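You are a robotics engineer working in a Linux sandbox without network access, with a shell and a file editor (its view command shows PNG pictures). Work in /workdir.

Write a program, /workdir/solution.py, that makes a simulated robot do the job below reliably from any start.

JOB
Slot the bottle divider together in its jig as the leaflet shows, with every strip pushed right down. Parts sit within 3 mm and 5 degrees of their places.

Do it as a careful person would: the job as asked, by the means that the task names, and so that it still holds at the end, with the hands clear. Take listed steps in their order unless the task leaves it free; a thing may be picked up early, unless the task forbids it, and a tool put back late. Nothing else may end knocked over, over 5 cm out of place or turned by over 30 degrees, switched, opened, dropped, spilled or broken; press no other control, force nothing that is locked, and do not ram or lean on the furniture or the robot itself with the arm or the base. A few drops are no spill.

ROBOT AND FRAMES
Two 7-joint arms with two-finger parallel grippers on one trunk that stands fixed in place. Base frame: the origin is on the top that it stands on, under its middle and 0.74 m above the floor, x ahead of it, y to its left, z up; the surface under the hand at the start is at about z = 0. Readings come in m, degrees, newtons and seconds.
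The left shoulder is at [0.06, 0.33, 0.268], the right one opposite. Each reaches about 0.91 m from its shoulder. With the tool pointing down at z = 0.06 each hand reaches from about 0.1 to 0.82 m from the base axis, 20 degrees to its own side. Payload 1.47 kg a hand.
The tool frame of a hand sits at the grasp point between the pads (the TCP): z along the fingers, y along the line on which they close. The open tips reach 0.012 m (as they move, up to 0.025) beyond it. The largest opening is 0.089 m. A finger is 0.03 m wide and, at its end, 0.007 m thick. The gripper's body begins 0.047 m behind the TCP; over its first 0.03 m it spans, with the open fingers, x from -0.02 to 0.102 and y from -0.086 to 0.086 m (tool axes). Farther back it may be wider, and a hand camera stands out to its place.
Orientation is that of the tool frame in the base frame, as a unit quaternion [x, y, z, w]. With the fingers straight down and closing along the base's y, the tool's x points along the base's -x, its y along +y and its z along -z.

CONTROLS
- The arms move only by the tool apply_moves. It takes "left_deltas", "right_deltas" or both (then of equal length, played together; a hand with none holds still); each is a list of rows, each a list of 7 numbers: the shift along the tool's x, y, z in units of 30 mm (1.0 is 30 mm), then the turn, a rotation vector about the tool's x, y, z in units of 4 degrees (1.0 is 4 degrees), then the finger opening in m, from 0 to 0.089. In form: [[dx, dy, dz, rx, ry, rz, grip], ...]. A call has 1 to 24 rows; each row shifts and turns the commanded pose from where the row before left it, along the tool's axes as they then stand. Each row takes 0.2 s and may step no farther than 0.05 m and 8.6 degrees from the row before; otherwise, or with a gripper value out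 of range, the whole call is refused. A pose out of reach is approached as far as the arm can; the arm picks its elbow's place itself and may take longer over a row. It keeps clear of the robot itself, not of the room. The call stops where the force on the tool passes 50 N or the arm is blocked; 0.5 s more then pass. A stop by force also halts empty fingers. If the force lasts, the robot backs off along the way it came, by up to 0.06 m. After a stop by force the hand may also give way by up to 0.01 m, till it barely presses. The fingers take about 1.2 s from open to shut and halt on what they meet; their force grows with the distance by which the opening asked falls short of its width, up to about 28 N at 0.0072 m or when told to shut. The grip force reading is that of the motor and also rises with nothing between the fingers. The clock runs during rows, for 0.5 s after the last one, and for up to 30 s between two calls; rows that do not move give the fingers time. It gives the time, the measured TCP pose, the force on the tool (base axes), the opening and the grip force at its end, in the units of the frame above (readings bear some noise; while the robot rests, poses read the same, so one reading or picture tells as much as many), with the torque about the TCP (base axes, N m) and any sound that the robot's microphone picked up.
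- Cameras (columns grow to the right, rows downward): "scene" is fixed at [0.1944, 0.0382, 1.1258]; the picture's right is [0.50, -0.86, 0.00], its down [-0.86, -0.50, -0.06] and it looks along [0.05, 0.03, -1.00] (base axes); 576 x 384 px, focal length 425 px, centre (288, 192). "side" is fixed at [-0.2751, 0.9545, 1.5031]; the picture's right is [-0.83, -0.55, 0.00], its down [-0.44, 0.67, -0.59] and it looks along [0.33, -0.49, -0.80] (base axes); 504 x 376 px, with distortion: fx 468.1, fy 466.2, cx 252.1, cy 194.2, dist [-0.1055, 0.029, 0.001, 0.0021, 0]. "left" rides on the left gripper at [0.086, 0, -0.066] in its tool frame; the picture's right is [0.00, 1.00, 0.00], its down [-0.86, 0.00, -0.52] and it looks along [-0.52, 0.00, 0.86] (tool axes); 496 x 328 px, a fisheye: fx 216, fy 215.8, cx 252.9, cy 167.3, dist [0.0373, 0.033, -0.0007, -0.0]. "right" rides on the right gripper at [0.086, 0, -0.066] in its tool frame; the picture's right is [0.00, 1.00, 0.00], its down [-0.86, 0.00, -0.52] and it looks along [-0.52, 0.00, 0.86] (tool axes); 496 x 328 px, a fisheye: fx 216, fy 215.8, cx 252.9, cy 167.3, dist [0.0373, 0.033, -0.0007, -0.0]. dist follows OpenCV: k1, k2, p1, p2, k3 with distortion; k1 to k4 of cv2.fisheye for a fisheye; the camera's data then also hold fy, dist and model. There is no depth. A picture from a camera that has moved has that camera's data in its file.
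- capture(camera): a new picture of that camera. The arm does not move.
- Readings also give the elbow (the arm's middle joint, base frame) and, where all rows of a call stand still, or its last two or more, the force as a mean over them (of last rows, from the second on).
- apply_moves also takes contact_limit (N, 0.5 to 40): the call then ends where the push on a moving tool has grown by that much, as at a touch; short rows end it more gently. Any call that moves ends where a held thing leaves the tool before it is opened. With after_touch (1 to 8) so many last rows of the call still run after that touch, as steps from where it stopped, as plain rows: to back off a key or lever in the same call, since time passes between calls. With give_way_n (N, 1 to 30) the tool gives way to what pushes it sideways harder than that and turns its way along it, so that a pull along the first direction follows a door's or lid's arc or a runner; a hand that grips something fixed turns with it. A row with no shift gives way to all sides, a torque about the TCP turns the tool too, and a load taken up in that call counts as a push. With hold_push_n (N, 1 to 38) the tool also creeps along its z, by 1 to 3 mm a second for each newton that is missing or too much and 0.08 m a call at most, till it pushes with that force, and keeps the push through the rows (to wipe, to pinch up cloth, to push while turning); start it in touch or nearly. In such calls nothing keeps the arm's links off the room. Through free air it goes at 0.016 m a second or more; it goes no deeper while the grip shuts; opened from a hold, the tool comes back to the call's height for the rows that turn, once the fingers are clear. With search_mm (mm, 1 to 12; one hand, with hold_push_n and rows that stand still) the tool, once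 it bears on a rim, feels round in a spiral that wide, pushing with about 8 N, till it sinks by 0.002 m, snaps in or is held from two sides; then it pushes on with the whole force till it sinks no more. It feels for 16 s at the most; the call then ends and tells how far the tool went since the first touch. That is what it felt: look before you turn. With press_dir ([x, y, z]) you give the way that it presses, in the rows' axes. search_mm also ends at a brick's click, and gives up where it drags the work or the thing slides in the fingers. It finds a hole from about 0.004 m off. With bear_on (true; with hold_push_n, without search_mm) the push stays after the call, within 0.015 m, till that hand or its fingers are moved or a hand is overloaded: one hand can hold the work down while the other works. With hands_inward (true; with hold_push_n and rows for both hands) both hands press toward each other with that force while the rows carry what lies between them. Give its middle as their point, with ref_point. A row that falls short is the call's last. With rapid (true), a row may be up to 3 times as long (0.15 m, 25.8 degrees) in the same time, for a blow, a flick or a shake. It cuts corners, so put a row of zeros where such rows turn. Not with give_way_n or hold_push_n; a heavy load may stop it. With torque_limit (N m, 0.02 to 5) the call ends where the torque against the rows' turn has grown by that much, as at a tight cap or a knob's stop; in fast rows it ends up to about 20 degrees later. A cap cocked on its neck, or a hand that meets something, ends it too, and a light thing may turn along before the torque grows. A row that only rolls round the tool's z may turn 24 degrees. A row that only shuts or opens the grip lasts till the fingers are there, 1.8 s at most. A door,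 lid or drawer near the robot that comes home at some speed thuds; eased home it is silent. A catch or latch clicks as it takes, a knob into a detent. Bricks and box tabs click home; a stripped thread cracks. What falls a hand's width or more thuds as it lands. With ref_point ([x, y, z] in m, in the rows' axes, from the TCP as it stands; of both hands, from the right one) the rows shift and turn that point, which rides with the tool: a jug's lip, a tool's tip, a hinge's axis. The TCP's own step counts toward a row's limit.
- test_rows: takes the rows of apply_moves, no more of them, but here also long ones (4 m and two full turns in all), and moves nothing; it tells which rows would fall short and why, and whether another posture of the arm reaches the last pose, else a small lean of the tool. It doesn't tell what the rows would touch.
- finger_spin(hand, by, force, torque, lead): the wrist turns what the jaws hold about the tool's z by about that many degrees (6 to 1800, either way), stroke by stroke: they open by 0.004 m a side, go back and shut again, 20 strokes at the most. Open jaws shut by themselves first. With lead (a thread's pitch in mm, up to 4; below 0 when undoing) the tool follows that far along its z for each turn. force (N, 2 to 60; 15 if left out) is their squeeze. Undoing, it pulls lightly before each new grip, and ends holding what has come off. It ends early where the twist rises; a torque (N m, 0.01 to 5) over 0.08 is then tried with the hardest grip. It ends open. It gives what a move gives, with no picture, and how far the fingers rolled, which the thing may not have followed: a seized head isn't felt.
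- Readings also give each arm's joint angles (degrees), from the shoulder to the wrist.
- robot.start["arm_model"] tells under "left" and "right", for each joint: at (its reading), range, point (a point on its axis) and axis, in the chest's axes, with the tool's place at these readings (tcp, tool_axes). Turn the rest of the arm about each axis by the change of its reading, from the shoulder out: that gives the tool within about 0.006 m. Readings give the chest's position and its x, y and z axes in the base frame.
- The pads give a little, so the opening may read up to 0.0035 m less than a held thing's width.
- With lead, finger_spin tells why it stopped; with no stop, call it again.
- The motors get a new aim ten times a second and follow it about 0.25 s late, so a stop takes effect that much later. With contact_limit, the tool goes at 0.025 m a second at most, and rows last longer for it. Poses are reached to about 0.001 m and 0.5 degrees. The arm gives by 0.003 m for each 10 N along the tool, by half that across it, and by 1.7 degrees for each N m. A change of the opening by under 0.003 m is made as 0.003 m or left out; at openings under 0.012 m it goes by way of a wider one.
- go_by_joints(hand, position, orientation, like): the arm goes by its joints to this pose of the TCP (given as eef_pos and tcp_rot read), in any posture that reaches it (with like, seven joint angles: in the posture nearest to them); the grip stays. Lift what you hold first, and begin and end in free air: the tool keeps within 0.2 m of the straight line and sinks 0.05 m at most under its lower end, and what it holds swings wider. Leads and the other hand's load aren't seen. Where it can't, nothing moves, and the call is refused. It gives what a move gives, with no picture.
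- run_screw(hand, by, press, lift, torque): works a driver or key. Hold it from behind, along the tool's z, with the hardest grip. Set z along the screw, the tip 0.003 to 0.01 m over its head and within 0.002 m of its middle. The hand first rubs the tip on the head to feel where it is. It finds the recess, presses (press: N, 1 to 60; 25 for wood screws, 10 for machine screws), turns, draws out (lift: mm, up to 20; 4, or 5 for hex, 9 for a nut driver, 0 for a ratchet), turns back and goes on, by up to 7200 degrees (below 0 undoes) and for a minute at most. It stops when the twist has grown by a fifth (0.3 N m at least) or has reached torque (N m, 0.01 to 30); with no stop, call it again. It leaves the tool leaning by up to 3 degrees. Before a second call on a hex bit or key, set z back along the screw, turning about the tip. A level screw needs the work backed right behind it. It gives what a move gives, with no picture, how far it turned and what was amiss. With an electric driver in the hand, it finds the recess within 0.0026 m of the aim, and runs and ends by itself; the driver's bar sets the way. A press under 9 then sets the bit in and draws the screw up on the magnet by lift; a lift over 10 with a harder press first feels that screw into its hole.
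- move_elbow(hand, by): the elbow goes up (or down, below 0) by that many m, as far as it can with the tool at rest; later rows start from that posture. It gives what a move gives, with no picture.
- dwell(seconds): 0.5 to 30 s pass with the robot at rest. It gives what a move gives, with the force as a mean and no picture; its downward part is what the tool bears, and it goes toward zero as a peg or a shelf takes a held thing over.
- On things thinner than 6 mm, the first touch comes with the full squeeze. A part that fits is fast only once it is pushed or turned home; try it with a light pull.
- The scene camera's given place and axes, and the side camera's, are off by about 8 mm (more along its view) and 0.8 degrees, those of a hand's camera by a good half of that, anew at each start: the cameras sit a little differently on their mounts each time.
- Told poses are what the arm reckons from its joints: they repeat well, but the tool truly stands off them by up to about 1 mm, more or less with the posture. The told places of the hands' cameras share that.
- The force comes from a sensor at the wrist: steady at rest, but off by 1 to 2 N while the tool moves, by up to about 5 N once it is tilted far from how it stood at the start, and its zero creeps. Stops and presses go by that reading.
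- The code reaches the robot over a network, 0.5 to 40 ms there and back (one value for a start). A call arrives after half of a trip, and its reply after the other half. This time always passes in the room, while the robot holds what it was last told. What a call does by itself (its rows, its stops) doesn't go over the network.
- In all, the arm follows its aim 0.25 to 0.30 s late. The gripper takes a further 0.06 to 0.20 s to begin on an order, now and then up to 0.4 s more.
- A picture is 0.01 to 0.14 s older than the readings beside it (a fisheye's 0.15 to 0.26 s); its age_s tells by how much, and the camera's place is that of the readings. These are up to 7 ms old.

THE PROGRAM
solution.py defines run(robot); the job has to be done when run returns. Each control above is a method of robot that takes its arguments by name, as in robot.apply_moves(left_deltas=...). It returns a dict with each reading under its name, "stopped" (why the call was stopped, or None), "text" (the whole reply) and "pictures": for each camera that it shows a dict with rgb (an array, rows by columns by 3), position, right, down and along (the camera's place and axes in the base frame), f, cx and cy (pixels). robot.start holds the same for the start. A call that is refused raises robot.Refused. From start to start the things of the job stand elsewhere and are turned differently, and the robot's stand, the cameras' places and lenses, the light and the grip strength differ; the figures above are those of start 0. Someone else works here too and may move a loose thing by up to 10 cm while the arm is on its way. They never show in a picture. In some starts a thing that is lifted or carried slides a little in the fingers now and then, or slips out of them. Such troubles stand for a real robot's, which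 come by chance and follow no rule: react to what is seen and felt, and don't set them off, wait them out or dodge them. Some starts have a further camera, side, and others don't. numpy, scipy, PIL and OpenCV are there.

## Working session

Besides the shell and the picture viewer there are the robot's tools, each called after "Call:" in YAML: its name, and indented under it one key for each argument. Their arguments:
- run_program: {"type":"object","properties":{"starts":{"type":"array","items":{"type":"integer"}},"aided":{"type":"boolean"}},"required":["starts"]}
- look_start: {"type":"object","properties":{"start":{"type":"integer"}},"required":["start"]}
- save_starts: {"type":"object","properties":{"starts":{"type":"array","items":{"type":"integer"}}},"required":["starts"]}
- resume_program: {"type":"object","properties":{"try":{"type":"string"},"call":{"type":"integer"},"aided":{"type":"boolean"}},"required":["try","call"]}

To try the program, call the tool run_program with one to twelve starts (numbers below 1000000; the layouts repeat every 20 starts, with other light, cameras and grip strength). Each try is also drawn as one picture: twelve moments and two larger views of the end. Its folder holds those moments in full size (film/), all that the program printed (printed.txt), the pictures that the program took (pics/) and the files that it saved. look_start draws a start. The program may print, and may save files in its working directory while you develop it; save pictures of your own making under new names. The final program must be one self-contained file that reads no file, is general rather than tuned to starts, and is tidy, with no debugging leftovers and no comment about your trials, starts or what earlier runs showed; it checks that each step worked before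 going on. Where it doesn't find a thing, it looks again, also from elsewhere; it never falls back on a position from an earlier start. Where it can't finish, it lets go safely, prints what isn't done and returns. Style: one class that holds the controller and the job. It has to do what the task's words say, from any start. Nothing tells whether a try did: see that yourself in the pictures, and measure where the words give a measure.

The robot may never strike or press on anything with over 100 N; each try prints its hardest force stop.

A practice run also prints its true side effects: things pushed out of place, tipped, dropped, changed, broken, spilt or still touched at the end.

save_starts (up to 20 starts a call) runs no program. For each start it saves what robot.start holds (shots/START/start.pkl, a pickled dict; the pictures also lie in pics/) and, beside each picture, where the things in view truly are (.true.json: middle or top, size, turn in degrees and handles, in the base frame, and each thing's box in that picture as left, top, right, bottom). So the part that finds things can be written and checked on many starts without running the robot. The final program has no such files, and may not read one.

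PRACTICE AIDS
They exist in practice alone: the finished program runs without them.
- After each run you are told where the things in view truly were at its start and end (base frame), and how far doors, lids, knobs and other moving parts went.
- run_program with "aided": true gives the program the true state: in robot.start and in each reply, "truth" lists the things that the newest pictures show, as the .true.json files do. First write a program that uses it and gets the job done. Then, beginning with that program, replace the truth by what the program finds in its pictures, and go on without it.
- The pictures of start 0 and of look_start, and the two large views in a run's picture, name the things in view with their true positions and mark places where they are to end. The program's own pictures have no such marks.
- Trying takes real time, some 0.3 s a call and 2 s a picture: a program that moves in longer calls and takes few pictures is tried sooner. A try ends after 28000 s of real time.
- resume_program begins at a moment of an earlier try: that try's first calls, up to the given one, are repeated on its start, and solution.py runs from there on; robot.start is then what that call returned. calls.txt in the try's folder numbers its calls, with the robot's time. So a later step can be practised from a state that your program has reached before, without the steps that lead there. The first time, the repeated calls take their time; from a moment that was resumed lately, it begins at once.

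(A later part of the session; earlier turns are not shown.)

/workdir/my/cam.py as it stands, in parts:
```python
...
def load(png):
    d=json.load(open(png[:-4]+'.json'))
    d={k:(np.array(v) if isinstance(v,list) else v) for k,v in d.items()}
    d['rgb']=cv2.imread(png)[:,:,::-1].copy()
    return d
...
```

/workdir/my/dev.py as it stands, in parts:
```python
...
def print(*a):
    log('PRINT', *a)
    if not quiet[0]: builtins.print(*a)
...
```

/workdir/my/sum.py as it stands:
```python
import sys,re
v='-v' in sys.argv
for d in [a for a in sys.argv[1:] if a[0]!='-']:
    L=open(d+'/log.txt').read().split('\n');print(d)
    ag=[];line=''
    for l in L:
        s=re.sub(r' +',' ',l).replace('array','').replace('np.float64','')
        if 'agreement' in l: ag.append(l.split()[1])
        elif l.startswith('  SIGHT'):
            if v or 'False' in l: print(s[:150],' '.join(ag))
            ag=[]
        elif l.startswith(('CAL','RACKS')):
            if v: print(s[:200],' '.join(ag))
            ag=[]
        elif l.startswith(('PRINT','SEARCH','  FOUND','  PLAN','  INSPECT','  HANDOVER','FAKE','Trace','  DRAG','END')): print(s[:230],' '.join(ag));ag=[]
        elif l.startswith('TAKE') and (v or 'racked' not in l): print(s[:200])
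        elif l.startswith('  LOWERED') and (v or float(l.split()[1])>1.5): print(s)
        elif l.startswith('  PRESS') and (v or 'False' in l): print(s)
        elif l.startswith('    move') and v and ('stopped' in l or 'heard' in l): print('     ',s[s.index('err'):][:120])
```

```bash
cd /workdir && python3 - <<'E'
import pickle,glob,os
for s in sorted(map(int,os.listdir('shots'))):
    r=pickle.load(open(f'shots/{s}/start.pkl','rb'))
    print(s,r['left_eef_pos'],r['left_joint angles'],'|',r['right_eef_pos'],r['right_joint angles'])
for h in ('left','right'):
    m=r['arm_model'][h]
    print(h,m if not isinstance(m,dict) else '')
    if isinstance(m,dict):
        for k,v in m.items(): print('  ',k,v)
E
```

```text
0 [0.3646, 0.2854, 0.3471] [64.1, -44.9, -35.6, 125.8, -24.3, 93.0, -144.1] | [0.3841, -0.0759, 0.3352] [42.7, -13.2, -4.1, 113.2, -1.0, 79.8, -141.0]
1 [0.3801, 0.0943, 0.3257] [48.7, -16.2, -10.6, 117.2, -3.0, 78.7, -140.9] | [0.4, -0.2319, 0.3151] [76.4, -38.2, -44.3, 124.8, -25.7, 85.2, -138.8]
2 [0.3898, 0.0379, 0.3184] [32.1, -7.7, 8.8, 110.4, 1.2, 77.2, -139.4] | [0.399, -0.2347, 0.3157] [76.1, -38.7, -44.1, 125.0, -25.9, 85.4, -138.7]
3 [0.3732, 0.1189, 0.3213] [61.1, -21.5, -22.4, 121.2, -8.2, 79.0, -138.3] | [0.3998, -0.233, 0.3296] [76.2, -37.9, -43.3, 122.6, -25.0, 87.2, -139.2]
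4 [0.4467, 0.1206, 0.2854] [51.8, -8.0, -21.9, 115.5, -3.1, 72.0, -148.9] | [0.4018, -0.2295, 0.3074] [76.8, -37.9, -45.0, 125.7, -26.0, 83.8, -138.4]
5 [0.3666, 0.1377, 0.3548] [61.2, -24.7, -22.5, 117.9, -9.2, 85.1, -138.7] | [0.4177, -0.1995, 0.2666] [80.2, -31.2, -49.8, 128.1, -24.2, 74.6, -138.3]
6 [0.3589, 0.155, 0.3325] [67.9, -30.3, -28.4, 124.0, -14.1, 83.4, -135.6] | [0.4487, -0.1137, 0.2774] [35.8, -6.4, -6.4, 115.7, -0.8, 70.6, -150.3]
7 [0.3807, 0.091, 0.3573] [48.0, -15.1, -9.5, 111.2, -2.7, 83.8, -140.9] | [0.3912, -0.2463, 0.3185] [74.6, -41.2, -42.9, 126.0, -26.7, 87.0, -139.0]
8 [0.3808, 0.0891, 0.3349] [48.1, -15.3, -9.7, 115.0, -2.6, 80.1, -140.8] | [0.4046, -0.2238, 0.3288] [77.5, -36.1, -44.2, 121.6, -24.3, 86.4, -139.1]
9 [0.3776, 0.103, 0.335] [49.6, -17.6, -11.8, 116.9, -3.6, 80.3, -141.1] | [0.4167, -0.2016, 0.2883] [79.9, -31.9, -48.3, 125.3, -23.7, 78.2, -138.6]
10 [0.4313, 0.1676, 0.2651] [39.1, -14.1, -14.1, 125.0, -3.6, 68.6, -153.3] | [0.4092, -0.2169, 0.2873] [78.2, -35.2, -47.2, 127.2, -25.7, 79.6, -138.1]
11 [0.4899, 0.1091, 0.2628] [12.6, 1.4, 14.8, 109.6, -0.4, 69.0, -152.3] | [0.3918, -0.246, 0.2934] [74.7, -42.0, -44.7, 129.9, -28.3, 83.5, -138.1]
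12 [0.3778, 0.1035, 0.3099] [43.2, -17.5, -6.6, 121.2, -2.1, 76.2, -142.7] | [0.3442, -0.1857, 0.3399] [60.7, -35.0, -24.1, 126.8, -13.6, 85.9, -138.4]
13 [0.3789, 0.0995, 0.2992] [49.3, -17.0, -11.7, 122.2, -3.5, 74.5, -141.0] | [0.3519, -0.171, 0.3382] [62.2, -32.1, -24.8, 125.1, -12.9, 84.8, -138.0]
14 [0.3675, 0.1353, 0.3544] [61.1, -24.1, -22.4, 117.6, -9.0, 85.0, -138.7] | [0.3953, -0.24, 0.3267] [76.0, -39.9, -43.2, 123.8, -26.0, 87.7, -138.8]
15 [0.4338, 0.1613, 0.2635] [82.6, -21.5, -51.4, 123.8, -17.6, 70.8, -140.7] | [0.3514, -0.1726, 0.3637] [63.2, -31.8, -24.7, 120.6, -12.7, 88.8, -137.8]
16 [0.4285, 0.1751, 0.2756] [39.0, -15.5, -14.5, 124.6, -4.1, 70.4, -153.6] | [0.3983, -0.2361, 0.3229] [75.9, -38.7, -43.5, 124.0, -25.6, 86.6, -139.0]
17 [0.4924, 0.3052, 0.2582] [76.8, -21.8, -65.1, 119.8, -21.0, 71.0, -159.4] | [0.3671, -0.137, 0.3072] [54.8, -24.2, -18.6, 126.1, -7.7, 77.1, -140.5]
18 [0.36, 0.1536, 0.3425] [54.5, -26.9, -18.4, 122.3, -8.3, 83.5, -141.2] | [0.4455, -0.1247, 0.2776] [42.3, -8.1, -13.4, 117.3, -2.0, 70.6, -150.3]
19 [0.3807, 0.0891, 0.3479] [47.9, -15.1, -9.4, 112.7, -2.4, 82.2, -140.8] | [0.3351, -0.2028, 0.3512] [61.6, -38.7, -24.7, 126.6, -15.1, 89.4, -138.0]
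40 [0.4732, 0.4192, 0.2584] [-37.6, -11.0, 23.7, 122.6, 4.7, 67.5, 164.0] | [0.3902, -0.0333, 0.334] [38.0, -6.9, 3.6, 107.2, 0.5, 79.8, -138.4]
60 [0.4238, 0.3252, 0.2777] [53.0, -31.8, -42.4, 129.6, -21.5, 76.0, -159.4] | [0.4511, -0.1006, 0.2756] [30.3, -4.6, 0.1, 114.2, 0.0, 70.4, -149.6]
61 [0.3697, 0.1298, 0.3399] [61.1, -23.4, -22.5, 119.5, -8.8, 82.4, -138.5] | [0.4175, -0.1995, 0.2785] [80.1, -31.4, -49.0, 126.5, -23.8, 76.5, -138.5]
62 [0.3808, 0.0919, 0.3414] [48.2, -15.6, -9.9, 114.1, -2.7, 81.2, -140.9] | [0.3213, -0.2245, 0.3641] [59.4, -42.4, -23.2, 126.6, -15.3, 93.3, -139.1]
63 [0.3785, 0.098, 0.3247] [44.3, -16.6, -7.0, 118.0, -2.1, 78.6, -142.0] | [0.3376, -0.1991, 0.3569] [61.7, -37.5, -24.4, 125.1, -14.6, 89.9, -138.1]
64 [0.3794, 0.097, 0.2919] [49.1, -16.5, -11.4, 123.0, -3.4, 73.2, -140.9] | [0.3457, -0.1843, 0.3334] [60.5, -34.6, -24.3, 127.6, -13.4, 84.8, -138.5]
65 [0.3617, 0.1509, 0.359] [61.2, -27.1, -22.9, 118.9, -10.2, 86.3, -138.8] | [0.4026, -0.2269, 0.3328] [77.0, -36.7, -43.7, 121.4, -24.3, 87.2, -139.2]
66 [0.4542, 0.2854, 0.2551] [80.4, -36.2, -60.5, 125.9, -32.0, 76.3, -146.1] | [0.3755, -0.1102, 0.3337] [48.1, -18.7, -11.1, 118.1, -3.6, 80.3, -141.9]
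67 [0.3832, 0.0803, 0.3616] [39.7, -13.2, -1.7, 108.9, -0.4, 84.3, -141.9] | [0.387, -0.2535, 0.333] [73.6, -42.0, -41.4, 124.4, -26.3, 89.7, -139.5]
68 [0.3667, 0.1379, 0.3304] [61.3, -25.2, -23.2, 122.2, -9.8, 81.2, -138.4] | [0.4155, -0.2034, 0.2899] [79.7, -32.3, -48.0, 125.3, -23.9, 78.7, -138.5]
69 [0.438, 0.1489, 0.2912] [40.1, -11.8, -13.2, 118.7, -2.8, 72.8, -152.0] | [0.4323, -0.2313, 0.3457] [94.0, -42.1, -54.1, 113.7, -32.9, 93.5, -133.9]
70 [0.381, 0.0907, 0.3597] [48.0, -15.1, -9.5, 110.7, -2.5, 84.1, -141.0] | [0.429, -0.173, 0.2895] [82.3, -25.2, -49.8, 121.6, -19.6, 76.1, -139.8]
71 [0.3888, 0.0479, 0.3283] [32.4, -9.0, 7.5, 110.1, 1.2, 78.8, -140.3] | [0.3802, -0.2628, 0.3542] [74.3, -43.8, -40.2, 121.6, -26.6, 94.2, -139.2]
72 [0.3682, 0.1342, 0.3445] [58.4, -23.7, -20.5, 119.3, -8.2, 83.1, -139.5] | [0.4189, -0.1972, 0.2991] [81.5, -31.6, -48.6, 123.1, -23.6, 79.9, -138.1]
73 [0.4502, 0.1075, 0.2645] [27.1, -5.1, 2.5, 116.6, 0.2, 68.5, -150.4] | [0.335, -0.2027, 0.3493] [61.7, -38.7, -24.8, 126.9, -15.2, 89.2, -137.9]
74 [0.4364, 0.1535, 0.29] [39.9, -12.5, -13.4, 119.5, -3.0, 72.6, -152.3] | [0.4194, -0.1951, 0.2678] [80.5, -30.5, -49.9, 127.7, -23.8, 74.2, -138.4]
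75 [0.3825, 0.0846, 0.3384] [47.5, -14.5, -8.8, 113.7, -2.2, 80.6, -140.6] | [0.3899, -0.2494, 0.2899] [74.3, -42.8, -44.7, 130.8, -28.8, 83.4, -138.0]
76 [0.3672, 0.1354, 0.3302] [53.8, -23.6, -17.2, 122.0, -6.9, 80.7, -140.9] | [0.4296, -0.1726, 0.2864] [85.2, -26.7, -51.9, 122.0, -21.4, 76.0, -138.2]
77 [0.4233, 0.1871, 0.2923] [38.9, -17.7, -15.2, 123.7, -4.8, 73.5, -154.2] | [0.3726, -0.1209, 0.3399] [61.3, -21.9, -22.3, 118.5, -8.2, 81.9, -138.5]
78 [0.3599, 0.154, 0.3457] [54.2, -26.9, -18.2, 121.7, -8.1, 84.0, -141.3] | [0.3585, -0.1583, 0.3255] [60.3, -29.2, -23.4, 125.8, -11.5, 81.5, -138.7]
79 [0.389, 0.0436, 0.3193] [32.5, -8.5, 7.9, 111.2, 1.2, 77.2, -139.9] | [0.3577, -0.2946, 0.3172] [69.3, -52.4, -39.5, 131.5, -30.4, 93.0, -139.2]
left 
   at [32.47, -8.55, 7.92, 111.15, 1.21, 77.23, -139.94]
   range [[-175.0, 175.0], [-116.0, 118.0], [-175.0, 175.0], [-3.0, 181.0], [-175.0, 175.0], [-95.0, 178.0], [-175.0, 175.0]]
   point [[0.06, 0.33, 0.0], [0.06, 0.33, 0.0], [0.0233, 0.3534, 0.2898], [0.0628, 0.3197, 0.2975], [0.3306, 0.0926, 0.2979], [0.3306, 0.0926, 0.2979], [0.3889, 0.0436, 0.201]]
   axis [[0.0, 0.0, -1.0], [0.5368, 0.8437, 0.0], [0.1254, -0.0798, -0.9889], [0.6466, 0.7625, 0.0205], [-0.747, 0.6276, 0.2195], [0.6432, 0.7657, 0.0], [-0.0012, 0.001, 1.0]]
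   slides [False, False, False, False, False, False, False]
   tcp [0.389, 0.0434, 0.0512]
   tool_axes [[-1.0, -0.0004, -0.0012], [-0.0004, 1.0, -0.001], [0.0012, -0.001, -1.0]]
right 
   at [69.29, -52.39, -39.46, 131.54, -30.43, 93.02, -139.15]
   range [[-175.0, 175.0], [-116.0, 118.0], [-175.0, 175.0], [-3.0, 181.0], [-175.0, 175.0], [-95.0, 178.0], [-175.0, 175.0]]
   point [[0.06, -0.33, 0.0], [0.06, -0.33, 0.0], [-0.0221, -0.5471, 0.1789], [0.0179, -0.5358, 0.211], [0.2995, -0.344, 0.296], [0.2995, -0.344, 0.296], [0.3572, -0.2945, 0.199]]
   axis [[0.0, 0.0, 1.0], [-0.9354, 0.3536, 0.0], [-0.2801, -0.741, 0.6103], [-0.585, 0.6358, 0.5035], [0.7555, 0.653, 0.0531], [-0.6538, 0.7566, -0.0027], [0.002, -0.0018, -1.0]]
   slides [False, False, False, False, False, False, False]
   tcp [0.3575, -0.2947, 0.0492]
   tool_axes [[-1.0, 0.0003, -0.002], [0.0003, 1.0, -0.0018], [0.002, -0.0018, -1.0]]
```

```bash
cd /workdir && python3 - <<'E'
import pickle,numpy as np
for run in ('014_start42','014_start47'):
  S=pickle.load(open(f'/workdir/runs/{run}/shots.pkl','rb'))
  for h in ('left','right'):
    J=np.array([s['readings'][h+'_joint angles'] for s in S if s['camera']==h])
    print(run,h,J.min(0),J.max(0))
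E
grep -n "FAKE DROP short" -A75 runs/014_start41/log.txt | grep -v agreement | cut -c1-200 | sed 's/  */ /g; s/stopped in row.*/STOP/' | head -60
```

```text
014_start42 left [  10.1  -93.8  -70.8   81.5  -50.6   49.  -167.1] [119.3  26.5  24.8 163.3   8.6 113.8  14.3]
014_start42 right [  33.  -108.3 -153.2  102.8  -73.8   51.  -175.6] [171.5  47.1 -22.1 160.8  29.1 135.7 -14.7]
014_start47 left [  -0.9  -64.1  -17.3   89.5  -17.2   48.8 -170. ] [ 53.5  24.7  41.8 163.2  26.   83.3 -16.6]
014_start47 right [  28.  -102.5  -80.7  127.9  -61.9   50.4 -163.5] [142.2  -5.8   4.7 165.5   2.3 122.6 -14.9]
448:FAKE DROP short 4 7 call 258
449-PRINT Setback with a short strip: fake drop.
450- grip r 0.02 -> 0.02 0.1 F [0.4, 0.0, -0.1] 
451-SEARCH from [330.46 -75.02 142.08 0.11 0.24 -0.34]
452- move r [291.36 75.22 230. 0. 0. -0.34] err [-1.16 -0.92 -0.7 -0.34 -0.34 0. ] F [0.7, 0.2, -0.2] T [-0.04, 0.11, 0.0] op 0.02 t 494.5 
453- shot 48 right
454- move r [290.82 -14.78 230. 0. 0. -0.34] err [-0.02 -0.52 -0.2 -0.34 -0.34 -0.11] F [0.4, 0.1, -0.2] T [-0.02, 0.08, -0.01] op 0.02 t 496.1 
455- shot 49 right
456- move r [ 290.1 -134.78 230. 0. 0. -0.34] err [ 0.2 -0.72 -0.1 -0.11 0. 0. ] F [0.6, 0.0, -0.3] T [-0.01, 0.11, 0.0] op 0.02 t 497.7 
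457- shot 50 right
458- move r [ 289.56 -224.78 230. 0. 0. -0.34] err [ 0.04 -0.62 -0.1 0. 0.11 0. ] F [0.4, 0.5, -0.5] T [-0.08, 0.07, 0.0] op 0.02 t 499.2 
459- shot 51 right
460- move r [380.64 -45.32 220. 0. -0. -90.34] err [ 0.16 0.12 -0.2 -0.24 -0.24 -0.02] F [0.1, -0.1, -0.2] T [0.0, 0.03, 0.0] op 0.02 t 502.6 
461- shot 52 right
462- move r [ 280.04 -144.72 220. 0. -0. -90.34] err [ 0.66 -0.48 0.3 0.16 -0. -0.18] F [0.4, 0.0, -0.3] T [-0.01, 0.07, 0.0] op 0.02 t 504.4 
463- shot 53 right
466- move r [289.58 -21.63 230. -0. -0. -0.1 ] err [ 0.82 -0.27 -0.2 0. 0.46 0.24] F [0.0, 0.0, 0.0] T [-0.02, 0.01, 0.0] op 0.02 t 518.6 
467- shot 54 right
468- move r [ 289.42 -111.63 230. -0. -0. -0.1 ] err [ 0.28 -0.07 -0.2 -0. -0.11 0.13] F [0.3, -0.4, 0.1] T [0.05, 0.05, 0.0] op 0.02 t 520.1 
469- shot 55 right
470- move r [ 289.2 -231.63 230. -0. -0. -0.1 ] err [-0.4 0.03 -0.1 -0. -0.11 0.13] F [0.1, 0.3, -0.2] T [-0.05, 0.04, 0.0] op 0.02 t 521.7 
471- shot 56 right
472- move r [ 289.04 -321.63 230. -0. -0. -0.1 ] err [ 0.76 0.53 -0.6 -0. -0.11 0.13] F [0.5, 0.4, -0.6] T [-0.06, 0.09, 0.0] op 0.02 t 523.3 
473- shot 57 right
474- move r [ 379.36 -141.79 220. 0. -0. -90.1 ] err [ 0.04 -0.21 0.4 -0. -0.16 -0.26] F [0.5, -0.1, -0.7] T [0.0, 0.09, 0.0] op 0.02 t 526.7 
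475- shot 58 right
476- move r [ 279.18 -241.61 220. 0. -0. -90.1 ] err [ 0.12 -0.49 -0.3 0.08 0.24 0.22] F [0.1, -0.1, -0.1] T [0.01, 0.02, 0.0] op 0.02 t 528.5 
477- shot 59 right
482- FOUND [ 329.28 -166.64 74.65 0.7 0.11 -0.22] truth (array([ 330., -167., 75.]), 0.0, 1) 96
483-TAKE right short 7 loose [ 329.28 -166.64 74.65 0.7 0.11 -0.22] truth (array([ 330., -167., 75.]), 0.0, 1)
484- PLAN (array([ 351.86, -167.21, 114.18, 0.7 , 0.11, -0.22]), 'in strip', array([ 22.5 , -0. , 39.59, -180. , 0. , -180. ]), 0.02, 0.003, np.float64(0.98)) 2.9
485- move r [ 351.96 -167.89 169.18 0.7 0.11 -0.22] err [-0.86 0.09 -0.48 0.36 0. -0.11] F [0.3, 0.2, -0.2] T [-0.04, 0.05, 0.0] op 0.02 t 557.0 
486- move r [ 351.96 -167.89 169.18 0.7 0.11 -0.22] err [-0.56 0.29 -0.38 -0.22 0. 0. ] F [-0.1, -0.1, -0.3] T [0.0, 0.0, 0.0] op 0.02 t 558.2 
487- move r [ 351.86 -167.21 114.18 0.7 0.11 -0.22] err [-0.46 -0.19 -0.08 -0.1 0. 0. ] F [0.0, 0.4, -0.6] T [-0.07, 0.01, -0.01] op 0.02 t 561.6 6 
488- grip r 0 -> 0.0029 24.6 F [-0.1, 0.4, -0.6] 
489- move r [ 351.9 -167.52 139.18 0.7 0.11 -0.22] err [-0.2 -0.38 0.72 -0.1 0. 0. ] F [0.3, -0.2, -1.2] T [-0.07, 0.03, -0.01] op 0.0029 t 564.9 20 
490- move r [ 351.9 -167.52 196.62 0.7 0.11 -0.22] err [-0.5 0.12 0.18 0.01 0. 0.01] F [0.3, 0.0, -1.0] T [-0.1, 0.04, -0.01] op 0.0029 t 565.8 
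491- HOLD [ 22.04 0. 39.41 180. 0. 180. ]
492- move r [371.48 -30.04 229.4 -0. 0. -0.03] err [-0.48 0.94 0.8 0.23 -0.23 -0.25] F [0.2, -0.1, -1.8] T [-0.08, 0.0, -0.01] op 0.0029 t 567.2 
493- move l [309.52 169.98 260. -35. 0. -0.03] err [-0.42 -0.18 -0.7 0.02 0.09 -0.06] F [0.7, 0.7, 1.1] T [-0.01, 0.08, -0.05] op 0.02 t 569.1 
494- shot 60 left
501- move l [339.53 189.97 290. -35. 0. -0.03] err [-0.33 -0.57 0. -0.09 0.09 -0.06] F [0.7, 0.6, 0.9] T [-0.02, 0.08, -0.05] op 0.02 t 571.3 
502- shot 61 left
509- move l [329.59 329.97 260. -0. 0. -0.03] err [-0.79 -0.57 0.9 0.11 -0.34 -0.14] F [0.7, 0.2, 0.1] T [-0.02, 0.1, 0.0] op 0.02 t 573.7 
510- INSPECT [ 22.04 0. 39.41 180. 0. 180. ] -> [ 22.04 0. 39.41 180. 0. 180. ] pose [348.66 -29.54 190.69 0. -0. 0.11] truth (array([349., -30., 191.]), 0.0, 0)
511- move r [351.46 -75.04 181.4 -0. 0. -0.03] err [-1.16 0.64 0.8 -0.11 -0.12 -0.14] F [0.0, -0.1, -1.2] T [-0.07, -0.01, 0.0] op 0.0029 t 574.6 
512- move r [351.46 -75.04 180.4 -0. 0. -0.03] err [-0.26 0.64 -0.3 -0. -0. -0.14] F [0.4, -0.1, -1.5] T [-0.09, 0.02, -0.01] op 0.0029 t 575.4 
513- move r [351.46 -75.04 174.4 -0. 0. -0.03] err [-0.06 0.04 0.4 -0. -0. -0.14] F [0.2, 0.3, -0.8] T [-0.13, 0.0, 0.0] op 0.0029 t 576.1 
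514- move r [351.46 -75.04 168.4 -0. 0. -0.03] err [-0.36 -0.46 0.2 -0. -0. -0.14] F [0.3, 0.3, -1.0] T [-0.14, 0.02, 0.0] op 0.0029 t 576.9 
515- move r [351.46 -75.04 82.4 -0. 0. -0.03] err [ 0.04 -0.16 70.9 -0.11 0.11 -0.03] F [-0.1, -0.2, -0.6] T [0.0, 0.03, -0.02] op 0.0029 t 578.6 6 STOP
516- move r [351.51 -75.25 82.4 -0. 0. -0.03] err [-0.91 -0.95 58.3 0.23 0.34 0.43] F [0.1, -0.4, -0.4] T [-0.05, 0.15, -0.04] op 0.0029 t 580.2 8 STOP
517- move r [350.33 -76.49 82.4 -0. 0. -0.03] err [ 0.07 0.39 47.6 0.34 0.57 0.43] F [-2.4, -1.9, 2.0] T [-0.08, 0.27, -0.1] op 0.0032 t 581.7 10 STOP
518- move r [350.42 -75.98 82.4 -0. 0. -0.03] err [-0.12 -0.02 47.6 0.46 0.46 0.55] F [-3.0, -2.7, 3.1] T [-0.05, 0.28, -0.15] op 0.0032 t 582.8 12 STOP
519- LOWERED 43.6
520- move r [351.46 -75.04 181.4 -0. 0. -0.03] err [-0.16 -0.26 0.3 0.11 -0.12 0.43] F [0.3, 0.4, -0.6] T [-0.08, 0.04, -0.01] op 0.0029 t 584.0 
521- move r [371.48 -30.04 229.4 -0. 0. -0.03] err [ 0.42 0.44 0.5 0.23 -0.12 0.43] F [0.4, -0.3, -0.3] T [0.02, 0.06, 0.0] op 0.0029 t 584.9 
522- move l [309.52 169.98 260. -35. 0. -0.03] err [-0.62 -0.88 0.4 -0.2 -0.2 0.16] F [1.0, 0.8, 1.2] T [-0.02, 0.11, -0.07] op 0.02 t 586.9 
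523- shot 62 left
```

View /workdir/runs/014_start41/film.png

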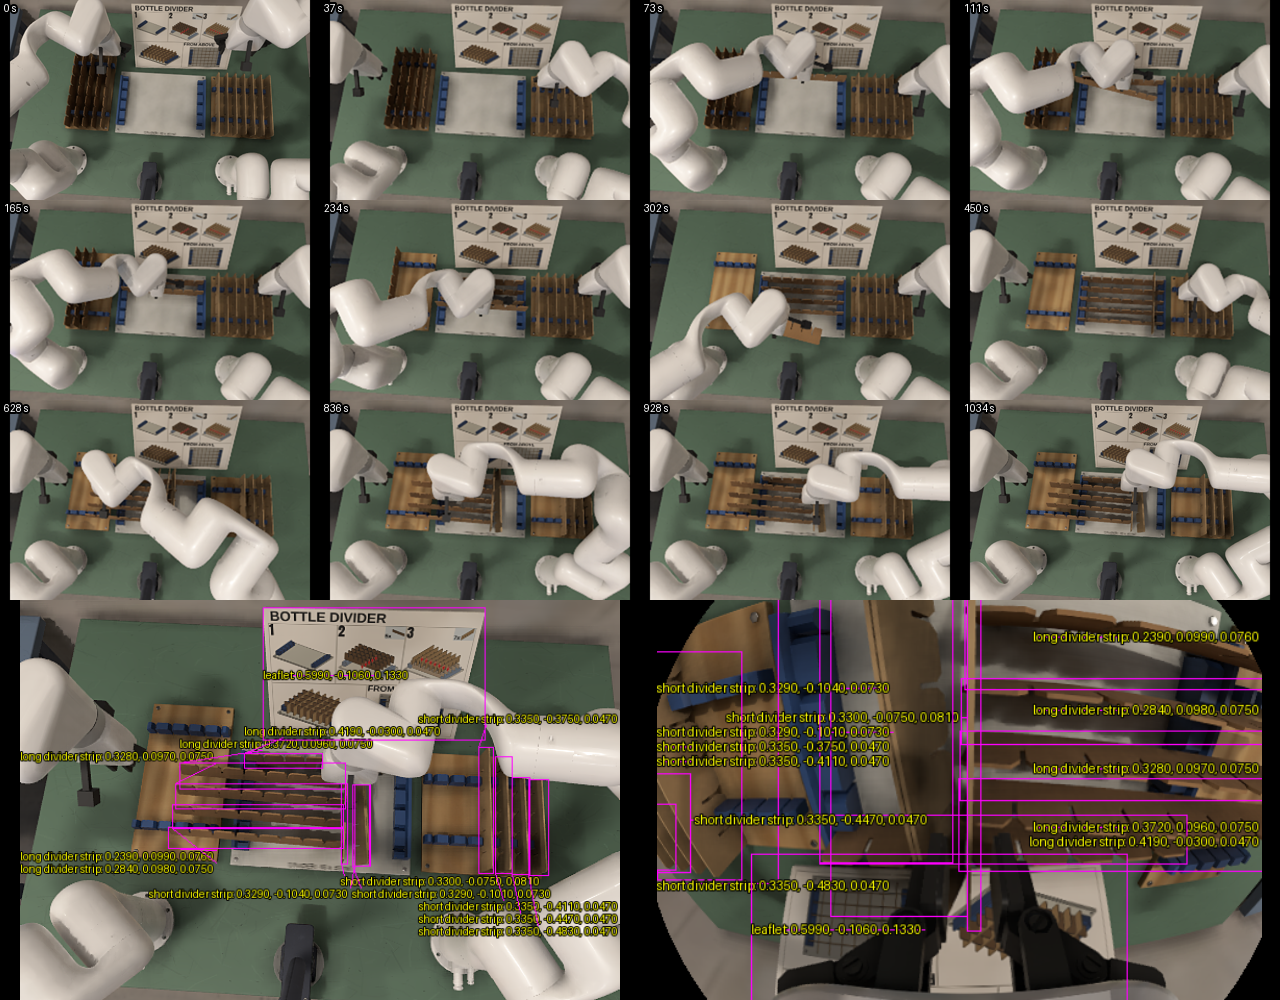

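```bash
cd /workdir && python3 my/sum.py runs/014_start{42,43,44,45,46,47} | sed 's/truth (//; s/((/(/g' | cut -c1-150 | awk '{k=$0; if ($1=="runs/014_start42"||1) print}' | grep -v "^SEARCH\|fake drop\|Traceback" | awk '/no room/{n++; if(n>1&&!f){f=1; print "   ... (repeats)"}} /^runs|FAKE/{n=0;f=0} !f{print}'
```

```text
runs/014_start42
PRINT Setback with a long strip: stopped in row 3 (left hand): the held thing left the tool. 
 FOUND [375.5 161.49 47.26 0.02 0.13 179.85] ([375., 161., 47.]), 0.0, 0) 43 0.63 0.72 0.65 0.71
FAKE DROP long 3 12 call 78 
 FOUND [ 389.08 103.01 67.48 -59.13 -2. -140.92] ([388., 102., 67.]), 39.0, 59) 70 0.82 0.93 0.77 0.82 0.93 0.80 0.93
TAKE left long 1 loose [ 389.08 103.01 67.48 -59.13 -2. -140.92] ([388., 102., 67.]), 39.0, 59)
 PLAN ([348.79, 46.38, 83.79, 37.13, 2. , 39.08]), 'in strip', ([ -67.5 , 2.47, 23.11, -158. , 0. , -180. ]), 0.03, 0.003, (2.29)) 0.7 
 INSPECT [-67.34 0. 26.79 180. -0.37 180. ] -> [-66.46 0. 20.29 180. 2.04 180. ] pose [349.18 -79.33 197.21 0. -2.39 -0.11] ([349., -79., 197.]), 0.0,
FAKE DROP long 8 12 call 136 
 FOUND [ 327.91 24. 56.42 -61.42 9.11 -104.28] ([327., 23., 56.]), 76.0, 62) 116 0.80 0.91 0.77 0.81 0.90 0.79 0.90
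TAKE left long 2 loose [ 327.91 24. 56.42 -61.42 9.11 -104.28] ([327., 23., 56.]), 76.0, 62)
 PLAN ([319.93, 9.5 , 61.58, -28.58, -9.11, 75.72]), 'in strip', ([-15. , 8.69, 0. , -90. , 0. , 180. ]), (0.081), (0.07), (3.28)) 1.8 
 HANDOVER left [ -15.15 0. 3.46 -90.27 -0.15 -179.69] 
 INSPECT [ 67.51 0. 22.11 180. 0.05 180. ] -> [ 67.44 0. 22.97 180. 0.02 180. ] pose [350.11 -77.75 188.8 0.11 -0.14 -0. ] ([350., -78., 189.]), 0.0, 
 LOWERED 8.4
FAKE DROP long 4 12 call 207 
 FOUND [ 343.54 128.58 64.77 -56.1 -3.16 -149.52] ([343., 128., 65.]), 31.0, 56) 134 0.77 0.88 0.73 0.76 0.88 0.76 0.88
TAKE left long 3 loose [ 343.54 128.58 64.77 -56.1 -3.16 -149.52] ([343., 128., 65.]), 31.0, 56)
 PLAN ([301.37, 70.19, 94.47, 34.1 , 3.16, 30.48]), 'in strip', ([ -67.5 , 5.46, 38.52, -158. , 0. , -180. ]), 0.02, 0.003, (2.69)) 3.4 
 INSPECT [-67.38 0. 40.55 180. 0.25 180. ] -> [-66.41 0. 39.18 180. 0.14 180. ] pose [349.59 -78.48 191.59 0.23 0.32 0.23] ([350., -78., 192.]), 0.0, 
 LOWERED 8.6
FAKE DROP short 0 5 call 309 
 FOUND [249.32 199.81 16.98 -87.59 -3.88 -89.75] ([240., -79., 47.]), 90.0, 0) 355 0.49 0.61 0.57 0.39 0.49 0.36 0.47 0.40 0.60 0.55 0.48 0.50 0.65 0.
PRINT Setback with a short strip: a short strip is nowhere to be seen. 
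 FOUND [ 334.24 -523.35 26.79 12.47 1.01 -0.53] ([ 335., -533., 47.]), 0.0, 0) 185 0.23 0.16 0.12 0.56 0.19 0.18 0.11 0.15 0.18 0.18 0.35 0.28 0.21 0.
PRINT Setback with a short strip: a short strip is nowhere to be seen. 
 FOUND [ 344.62 -279.46 33.35 -144.57 -0.05 179.85] ([ 344., -278., 32.]), 0.0, 152) 41 0.73 0.95 0.76 0.69 0.81 0.66 0.87
TAKE right short 6 loose [ 344.62 -279.46 33.35 -144.57 -0.05 179.85] ([ 344., -278., 32.]), 0.0, 152)
 PLAN None 2.0 
PRINT Setback with a short strip: there was no room to grip the strip. 
 FOUND [ 344.22 -277.97 31.46 -151.31 0.03 179.86] ([ 344., -278., 32.]), 0.0, 152) 112 0.53 0.61 0.37 0.47 0.35 0.45 0.49 0.59 0.43 0.36 0.55 0.43 0.
PRINT Setback with a short strip: the right arm fell short of its target. 
 FOUND [ 344.22 -277.97 31.46 -151.31 0.03 179.86] ([ 344., -278., 32.]), 0.0, 152) 2 
PRINT Setback with a short strip: the right arm fell short of its target. 
 FOUND [ 344.22 -277.97 31.46 -151.31 0.03 179.86] ([ 344., -278., 32.]), 0.0, 152) 2 
PRINT Setback with a short strip: the right arm fell short of its target. 
 FOUND [ 344.22 -277.97 31.46 -151.31 0.03 179.86] ([ 344., -278., 32.]), 0.0, 152) 2 
PRINT Setback with a short strip: the right arm fell short of its target. 
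END Setback('a short strip could not be put in') 
runs/014_start43
FAKE DROP long 11 12 call 37 
 FOUND [366.34 -49.69 66.51 0.23 -6.25 -90.68] ([367., -49., 66.]), 89.0, 6) 44 0.82 0.91 0.86 0.91
TAKE left long 0 loose [366.34 -49.69 66.51 0.23 -6.25 -90.68] ([367., -49., 66.]), 89.0, 6)
 PLAN ([366.54, -24.76, 87.51, -0.23, 6.25, 89.32]), 'in strip', ([ 22.5 , -0. , 23.59, 180. , 0. , 180. ]), 0.02, 0.003, (0.18)) 0.2 
 INSPECT [ 21.89 0. 23.95 180. 0.07 180. ] -> [ 21.6 0. 24.34 180. -0.05 180. ] pose [300. -30.15 189.97 0.23 -0.18 0.11] ([300., -30., 190.]), 0.0, 0
 LOWERED 13.2
FAKE DROP long 6 12 call 148 
 FOUND [280.74 135.65 84.09 89.77 0.04 67.2 ] ([282., 136., 84.]), 67.0, 90) 121 0.79 0.94 0.81 0.83 0.95 0.81 0.95
TAKE left long 4 loose [280.74 135.65 84.09 89.77 0.04 67.2 ] ([282., 136., 84.]), 67.0, 90)
 PLAN ([298.15, 177.16, 92.74, -0.23, 0.04, 67.2 ]), 'in strip', ([ 45. , 8.69, -0. , -90. , 0. , -180. ]), (0.081), (0.07), (3.4)) 1.5 
 HANDOVER left [ 45.06 0. 3.66 -90.13 0.02 179.96] 
 INSPECT [-22.68 0. 23.86 180. -0.04 180. ] -> [-22.78 0. 22.34 180. -0.24 180. ] pose [300.02 -30.9 191.69 -0.11 -0.11 0.11] ([301., -31., 191.]), 0.
FAKE DROP short 2 3 call 219 
 FOUND [ 280.13 -187.47 81.63 -0.2 -0.08 2.37] ([ 280., -187., 82.]), 2.0, 0) 27 0.70 0.92 0.74 0.91
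TAKE right short 5 loose [ 280.13 -187.47 81.63 -0.2 -0.08 2.37] ([ 280., -187., 82.]), 2.0, 0)
 PLAN ([ 302.58, -186.46, 105.25, -0.2 , -0.08, 2.37]), 'in strip', ([ 22.5 , 0. , 23.59, -180. , 0. , -180. ]), 0.02, 0.003, (0.18)) 0.2 
 INSPECT [ 22.44 0. 23.74 180. -0.26 180. ] -> [ 23.32 0. 23.09 180. -0.44 180. ] pose [298.42 -30.3 191.47 0. 0.1 0. ] ([300., -30., 191.]), 0.0, 0) 
FAKE DROP short 3 5 call 265 
 FOUND [ 280.29 -184.59 81.95 -0.44 -0.15 0.45] ([ 281., -184., 82.]), 0.0, 0) 126 0.67 0.89 0.70 0.65 0.87 0.70 0.87
TAKE right short 6 loose [ 280.29 -184.59 81.95 -0.44 -0.15 0.45] ([ 281., -184., 82.]), 0.0, 0)
 PLAN ([ 302.72, -184.23, 105.59, -0.44, -0.15, 0.45]), 'in strip', ([ 22.5 , -0. , 23.59, -180. , 0. , -180. ]), 0.013, 0.003, (0.48)) 0.2 
 INSPECT [ 22.81 0. 24.35 180. 0.15 180. ] -> [ 23.57 0. 23.97 180. -0.13 180. ] pose [299.18 -30.5 190.78 -0.11 0.25 0.11] ([300., -31., 190.]), 0.0,
FAKE DROP short 3 9 call 344 
 FOUND [469.1 95.85 12.14 -90.07 0.71 -94.28] ([370., -29., 47.]), 90.0, 0) 23 0.40 0.38 0.39
PRINT Setback with a short strip: the right arm fell short of its target. 
 FOUND [507.33 -41.68 33.11 155.67 0.57 -94.37] ([370., -29., 47.]), 90.0, 0) 98 0.48 0.50 0.55 0.24 0.19 0.51 0.59 0.62
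PRINT Setback with a short strip: the left arm fell short of its target. 
 FOUND [188.95 4.61 9.58 -92.07 3. 89.17] ([190., -30., 47.]), -90.0, 0) 190 0.49 0.53 0.53 0.43 0.45 0.41 0.38 0.79 0.70 0.46 0.62 0.43 0.62 0.28 0.2
PRINT Setback with a short strip: the right arm fell short of its target. 
 FOUND [189.44 6.1 7.47 -87.38 -0.98 -90.78] ([190., -30., 47.]), -90.0, 0) 37 0.57 0.61 0.59 0.51 0.55 0.54
PRINT Setback with a short strip: the left arm fell short of its target. 
 FOUND [187.47 4.11 11.9 -92.64 1.73 89.62] ([190., -30., 47.]), -90.0, 0) 34 0.57 0.65 0.52 0.55 0.54
PRINT Setback with a short strip: the left arm fell short of its target. 
 FOUND [ 273.75 -188.58 35.5 38.58 -0.15 0.13] ([ 280., -165., 47.]), 0.0, 1) 31 0.56 0.62 0.60 0.60 0.55
PRINT Setback with a short strip: the left arm fell short of its target. 
 FOUND [ 293.12 -431.35 27.83 34.05 0.59 0.89] ([ 285., -447., 47.]), 0.0, 0) 15 0.44 0.87 0.37
PRINT Setback with a short strip: the right arm fell short of its target. 
END Setback('a short strip could not be put in') 
runs/014_start44
FAKE DROP long 3 12 call 59 
 FOUND [ 386.52 150.32 68.21 -58.42 -2.07 -142.94] ([387., 150., 68.]), 37.0, 58) 89 0.83 0.94 0.80 0.82 0.94 0.82 0.94
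TAKE left long 1 loose [ 386.52 150.32 68.21 -58.42 -2.07 -142.94] ([387., 150., 68.]), 37.0, 58)
 PLAN ([344.18, 95.3 , 84.84, 36.42, 2.07, 37.06]), 'in strip', ([ -67.5 , 2.47, 23.11, -158. , 0. , -180. ]), 0.03, 0.003, (2.27)) 1.0 
 INSPECT [-67.08 0. 25.92 180. -0.02 180. ] -> [-67.45 0. 20.88 180. 0.71 180. ] pose [350.35 -28.35 196.02 0.11 -0.71 0.34] ([350., -29., 196.]), 0.0
FAKE DROP long 7 12 call 120 
 FOUND [ 331.05 94.27 60.01 -60.51 9.93 -109.78] ([331., 93., 59.]), 70.0, 61) 133 0.82 0.95 0.84 0.85 0.95 0.82 0.95
TAKE left long 2 loose [ 331.05 94.27 60.01 -60.51 9.93 -109.78] ([331., 93., 59.]), 70.0, 61)
 PLAN ([319.08, 73.63, 63.58, -29.49, -9.93, 70.22]), 'in strip', ([-22.5 , 8.69, 0. , -90. , 0. , 180. ]), (0.081), (0.07), (3.44)) 5.5 
 HANDOVER left [ -23.14 0. 4.44 -89.95 0.08 -180. ] 
 INSPECT [ 68.96 0. 22.73 180. 0.08 180. ] -> [ 69.17 0. 22.72 180. -0.02 180. ] pose [349.5 -29.35 190.8 -0.11 0.36 -0. ] ([350., -30., 191.]), 0.0, 
 LOWERED 7.8
 LOWERED 13.7
FAKE DROP long 2 12 call 214 
 FOUND [354.12 234.58 44.05 90.15 -0.16 11.8 ] ([354., 234., 44.]), 12.0, 90) 139 0.78 0.94 0.81 0.81 0.94 0.80 0.94
TAKE left long 4 loose [354.12 234.58 44.05 90.15 -0.16 11.8 ] ([354., 234., 44.]), 12.0, 90)
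 PLAN ([354.1 , 234.55, 52.74, 0.15, -0.16, 11.8 ]), 'in strip', ([ 0. , 8.69, -0. , -90. , 0. , 180. ]), (0.081), (0.07), (2.5)) 0.2 
 HANDOVER left [ 0.55 0. 3.74 -90.18 0.01 -179.87] 
 INSPECT [ 67.78 0. 23.15 180. -0.21 180. ] -> [ 67.72 0. 24.14 180. -0.21 180. ] pose [350.68 -29.24 189.39 0.46 -0.02 0.12] ([350., -29., 190.]), 0.
 LOWERED 8.1
PRINT Setback with a short strip: stopped in row 3 (right hand): the held thing left the tool. 
 FOUND [ 338.42 -265.67 47.31 0.01 -0.09 0.03] ([ 339., -267., 47.]), 0.0, 0) 17 0.67 0.83 0.70 0.79
FAKE DROP short 1 3 call 304 
 FOUND [ 334.07 -235.07 47.74 99.58 0.01 -0.04] ([ 334., -237., 47.]), 0.0, 99) 80 0.74 0.94 0.75 0.75 0.95 0.74 0.95
TAKE right short 5 loose [ 334.07 -235.07 47.74 99.58 0.01 -0.04] ([ 334., -237., 47.]), 0.0, 99)
 PLAN None 6.4 
PRINT Setback with a short strip: there was no room to grip the strip. 
 FOUND [ 334.05 -234.95 47.82 -99.27 -0.02 179.95] ([ 334., -237., 47.]), 0.0, 99) 30 0.73 0.94 0.75 0.94
TAKE right short 5 loose [ 334.05 -234.95 47.82 -99.27 -0.02 179.95] ([ 334., -237., 47.]), 0.0, 99)
 PLAN None 6.3 
   ... (repeats)
runs/014_start45
FAKE DROP long 7 12 call 37 
 FOUND [438.55 33.92 13.79 90.16 -0.04 56.84] ([440., 35., 14.]), 57.0, 90) 91 0.81 0.97 0.83 0.82 0.97 0.82 0.97
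TAKE left long 0 loose [438.55 33.92 13.79 90.16 -0.04 56.84] ([440., 35., 14.]), 57.0, 90)
 PLAN ([430.37, 21.33, 29.46, 0.16, -0.04, 56.84]), 'in strip', ([-15. , 15.69, 0. , -90. , 0. , 180. ]), (0.081), (0.07), (3.91)) 1.1 
 HANDOVER left [-14.63 0. 17.07 -89.99 -0.17 179.98] 
 INSPECT [ 67.14 0. 23.3 180. 0.02 180. ] -> [ 66.93 0. 21.21 180. 0.12 180. ] pose [348.65 -31.41 191.73 -0.12 -0.35 0.23] ([349., -32., 190.]), 0.0,
 LOWERED 3.5
FAKE DROP long 0 12 call 109 
 FOUND [379.86 206.74 44.64 90.01 0.03 4.13] ([380., 208., 44.]), 4.0, 90) 140 0.81 0.97 0.83 0.85 0.96 0.81 0.96
TAKE left long 1 loose [379.86 206.74 44.64 90.01 0.03 4.13] ([380., 208., 44.]), 4.0, 90)
 PLAN ([379.87, 206.74, 61.66, 0.01, 0.03, 4.13]), 'in strip', ([ 0. , 17.02, -0. , -90. , 0. , 180. ]), (0.077), (0.07), (3.3)) 0.6 
 HANDOVER left [ 0. 0. 15.46 -89.76 -0.02 179.88] 
 INSPECT [ 67.4 0. 22.96 180. -0.06 180. ] -> [ 67.49 0. 21.64 180. 0.07 180. ] pose [348.21 -30.79 191.66 0.11 -0.07 0.11] ([349., -31., 190.]), 0.0,
 LOWERED 1.8
PRINT Setback with a long strip: stopped in row 3 (left hand): the held thing left the tool. 
 FOUND [ 380.33 284.23 47.8 0.12 -0.03 -179.97] ([381., 285., 47.]), 0.0, 0) 36 0.69 0.80 0.73 0.79
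FAKE DROP long 3 12 call 201 
 FOUND [ 380.16 169.12 67.67 -56.01 -1.9 -153.7 ] ([381., 170., 67.]), 26.0, 56) 118 0.81 0.94 0.77 0.80 0.94 0.81 0.93
TAKE left long 2 loose [ 380.16 169.12 67.67 -56.01 -1.9 -153.7 ] ([381., 170., 67.]), 26.0, 56)
 PLAN ([330.17, 119.68, 92.12, 23.01, 1.9 , 26.3 ]), 'in strip', ([ -67.5 , 6.04, 30.8 , -147. , 0. , -180. ]), 0.03, 0.003, (2.72)) 0.5 
 INSPECT [-66.91 0. 35.69 180. -0.05 180. ] -> [-68.73 0. 35.36 180. 0.58 180. ] pose [351.37 -30.65 190.51 0.11 -0.81 0.23] ([352., -31., 191.]), 0.0
 LOWERED 19.3
FAKE DROP short 0 3 call 304 
 FOUND [ 337.92 -246.54 48.1 84.31 -0.26 176.77] ([ 338., -246., 48.]), -3.0, 84) 83 0.78 0.94 0.76 0.79 0.94 0.77 0.95
TAKE right short 5 loose [ 337.92 -246.54 48.1 84.31 -0.26 176.77] ([ 338., -246., 48.]), -3.0, 84)
 PLAN None 2.9 
PRINT Setback with a short strip: there was no room to grip the strip. 
 FOUND [ 337.92 -246.3 48.33 84.55 -0.26 176.75] ([ 338., -246., 48.]), -3.0, 84) 31 0.80 0.95 0.76 0.95
TAKE right short 5 loose [ 337.92 -246.3 48.33 84.55 -0.26 176.75] ([ 338., -246., 48.]), -3.0, 84)
 PLAN None 2.9 
   ... (repeats)
runs/014_start46
FAKE DROP long 4 12 call 79 
 FOUND [ 286.56 174.17 64.25 -65.09 12.38 -116.05] ([286., 175., 64.]), 64.0, 66) 31 0.83 0.94 0.83 0.94
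TAKE left long 2 loose [ 286.56 174.17 64.25 -65.09 12.38 -116.05] ([286., 175., 64.]), 64.0, 66)
 PLAN ([336.59, 218.7 , 96.74, 32.09, -12.38, 63.95]), 'in strip', ([ 67.5 , 6.04, 30.8 , -147. , 0. , -180. ]), 0.03, 0.003, (3.01)) 2.1 
 INSPECT [ 68.53 0. 35. 180. 0.13 180. ] -> [ 68.07 0. 24.98 180. -7.07 180. ] pose [301.93 19.28 200.15 0.11 6.84 0.24] ([301., 19., 200.]), 0.0, 7) 
 LOWERED 8.1
FAKE DROP long 6 12 call 127 
 FOUND [229.65 164.62 44.69 93.44 -9.61 68.41] ([229., 165., 44.]), 68.0, 94) 97 0.83 0.94 0.81 0.85 0.93 0.81 0.93
TAKE left long 3 loose [229.65 164.62 44.69 93.44 -9.61 68.41] ([229., 165., 44.]), 68.0, 94)
 PLAN None 5.0 
PRINT Setback with a long strip: there was no room to grip the strip. 
 FOUND [229.52 164.55 44.6 93.14 -9.63 68.44] ([229., 165., 44.]), 68.0, 94) 60 0.87 0.94 0.81 0.94
TAKE left long 3 loose [229.52 164.55 44.6 93.14 -9.63 68.44] ([229., 165., 44.]), 68.0, 94)
 PLAN None 4.3 
   ... (repeats)
runs/014_start47
FAKE DROP long 5 12 call 37 
 FOUND [350.7 8. 35.65 101.12 -5.06 47.83] ([351., 8., 35.]), 48.0, 101) 45 0.84 0.95 0.81 0.95
TAKE left long 0 loose [350.7 8. 35.65 101.12 -5.06 47.83] ([351., 8., 35.]), 48.0, 101)
 PLAN ([351.44, 6.32, 44.14, 11.12, -5.06, 47.83]), 'in strip', ([ 0. , 8.69, -0. , -90. , 0. , -180. ]), (0.081), (0.07), (2.69)) 0.1 
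 HANDOVER left [ 0.02 0. 4.08 -90.08 -0.02 -179.89] 
 INSPECT [ 67.12 0. 22.49 180. 0.01 180. ] -> [ 67.71 0. 20.87 180. 0.18 180. ] pose [298.14 -80.18 191.49 0.23 -0.29 -0.12] ([299., -80., 190.]), 0.0
FAKE DROP long 10 12 call 94 
 FOUND [322.13 -53.99 66.66 -0.93 6.53 -99.61] ([323., -54., 66.]), 80.0, 7) 25 0.84 0.92 0.83 0.91
TAKE left long 1 loose [322.13 -53.99 66.66 -0.93 6.53 -99.61] ([323., -54., 66.]), 80.0, 7)
 PLAN ([325.79, -34.66, 92.65, 0.93, -6.53, 80.39]), 'in strip', ([ 22.5 , -0. , 23.59, -180. , 0. , -180. ]), 0.02, 0.003, (0.18)) 0.2 
 INSPECT [ 21.96 0. 23.68 180. -0.07 180. ] -> [ 22.8 0. 25.51 180. 0.19 180. ] pose [298.36 -80.76 188.64 0.11 -0.31 -0.23] ([299., -81., 190.]), 0.0
FAKE DROP long 2 12 call 140 
 FOUND [ 325.39 129.01 63.6 -62.36 -1.45 -157.57] ([326., 129., 63.]), 22.0, 62) 137 0.80 0.94 0.81 0.80 0.95 0.84 0.95
TAKE left long 2 loose [ 325.39 129.01 63.6 -62.36 -1.45 -157.57] ([326., 129., 63.]), 22.0, 62)
 PLAN ([275.6 , 74.28, 88.01, 40.36, 1.45, 22.43]), 'in strip', ([ -67.5 , 5.46, 38.52, -158. , 0. , -180. ]), 0.02, 0.003, (2.9)) 2.1 
 INSPECT [-66.66 0. 41.07 180. 0.2 180. ] -> [-66.84 0. 42.73 180. 0.26 180. ] pose [299.74 -80.32 189.37 -0.11 -0.26 0.23] ([300., -81., 191.]), 0.0,
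FAKE DROP long 6 12 call 218 
 FOUND [ 244.65 26.09 83.94 -89.94 0.01 -162.54] ([245., 26., 84.]), 17.0, 90) 137 0.84 0.97 0.84 0.84 0.97 0.87 0.97
TAKE left long 4 loose [ 244.65 26.09 83.94 -89.94 0.01 -162.54] ([245., 26., 84.]), 17.0, 90)
 PLAN ([244.65, 26.1 , 99.62, -0.06, -0.01, 17.46]), 'in strip', ([ -0. , 15.69, 0. , -90. , 0. , 180. ]), (0.081), (0.07), (3.56)) 1.8 
 HANDOVER left [ 1.62 0. 15.51 -91.28 -0.3 179.92] 
 INSPECT [ 68.75 0. 23.71 180. -0.3 180. ] -> [ 68.04 0. 23. 180. 0.08 180. ] pose [301.05 -81.23 190.96 0.11 -0.54 0.23] ([302., -81., 190.]), 0.0, 0
FAKE DROP short 1 3 call 288 
 FOUND [ 276.82 -257.1 82.3 -14.01 -0.23 -0.2 ] ([ 277., -256., 83.]), 0.0, 13) 56 0.72 0.90 0.78 0.71 0.90 0.77 0.88
TAKE right short 5 loose [ 276.82 -257.1 82.3 -14.01 -0.23 -0.2 ] ([ 277., -256., 83.]), 0.0, 13)
 PLAN ([ 254.25, -251.31, 105.1 , -14.01, -0.23, -0.2 ]), 'in strip', ([ -22.5 , 0. , 23.59, -180. , 0. , -180. ]), 0.02, 0.003, (0.58)) 0.6 
 INSPECT [-22.74 0. 24.42 180. -0.25 180. ] -> [-22.47 0. 21.89 180. -0.41 180. ] pose [298.16 -80.49 192.9 -0.23 0.18 -0. ] ([299., -80., 192.]), 0.0
FAKE DROP short 3 5 call 348 
 FOUND [ 301.82 -353.64 46.53 -0.15 -0.43 179.81] ([ 302., -353., 47.]), 0.0, 0) 75 0.70 0.87 0.66 0.68 0.83 0.66 0.85
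TAKE right short 6 loose [ 301.82 -353.64 46.53 -0.15 -0.43 179.81] ([ 302., -353., 47.]), 0.0, 0)
 PLAN ([ 324.49, -353.78, 69.95, 0.15, 0.43, -0.19]), 'in strip', ([ 22.5 , -0. , 23.59, 180. , 0. , 180. ]), 0.02, 0.003, (0.18)) 0.3 
 INSPECT [ 22.59 0. 24.25 180. 0.03 180. ] -> [ 22.71 0. 22.68 180. 0.46 180. ] pose [299.18 -81.01 192.42 0.11 -0.69 -0.12] ([300., -81., 191.]), 0.0
FAKE DROP short 6 7 call 408 
 FOUND [ 280.15 -126.72 45.68 -0.63 0.4 -0.09] ([ 281., -125., 47.]), 0.0, 0) 31 0.65 0.88 0.69 0.90
 LOWERED 2.6
FAKE DROP short 6 13 call 486 
 FOUND [ 279.51 -238.99 82.93 -88.92 -0.04 1.48] ([ 280., -237., 84.]), 1.0, 90) 59 0.75 0.93 0.75 0.74 0.93 0.77 0.92
TAKE right short 10 loose [ 279.51 -238.99 82.93 -88.92 -0.04 1.48] ([ 280., -237., 84.]), 1.0, 90)
 PLAN ([ 257.02, -239.73, 91.6 , 1.08, -0.04, 1.48]), 'in strip', ([ -22.5 , -8.69, -0. , 90. , 0. , -180. ]), (0.081), (0.07), (2.97)) 0.1 
 HANDOVER right [-22.42 0. 3.18 90.16 0.03 179.9 ] 
 INSPECT [ 68.15 0. 23.31 180. -0.17 180. ] -> [ 67.62 0. 24.88 180. 0.3 180. ] pose [300.48 -79.66 188.38 0. -0.76 -0.11] ([301., -80., 190.]), 0.0, 
END ok 
```

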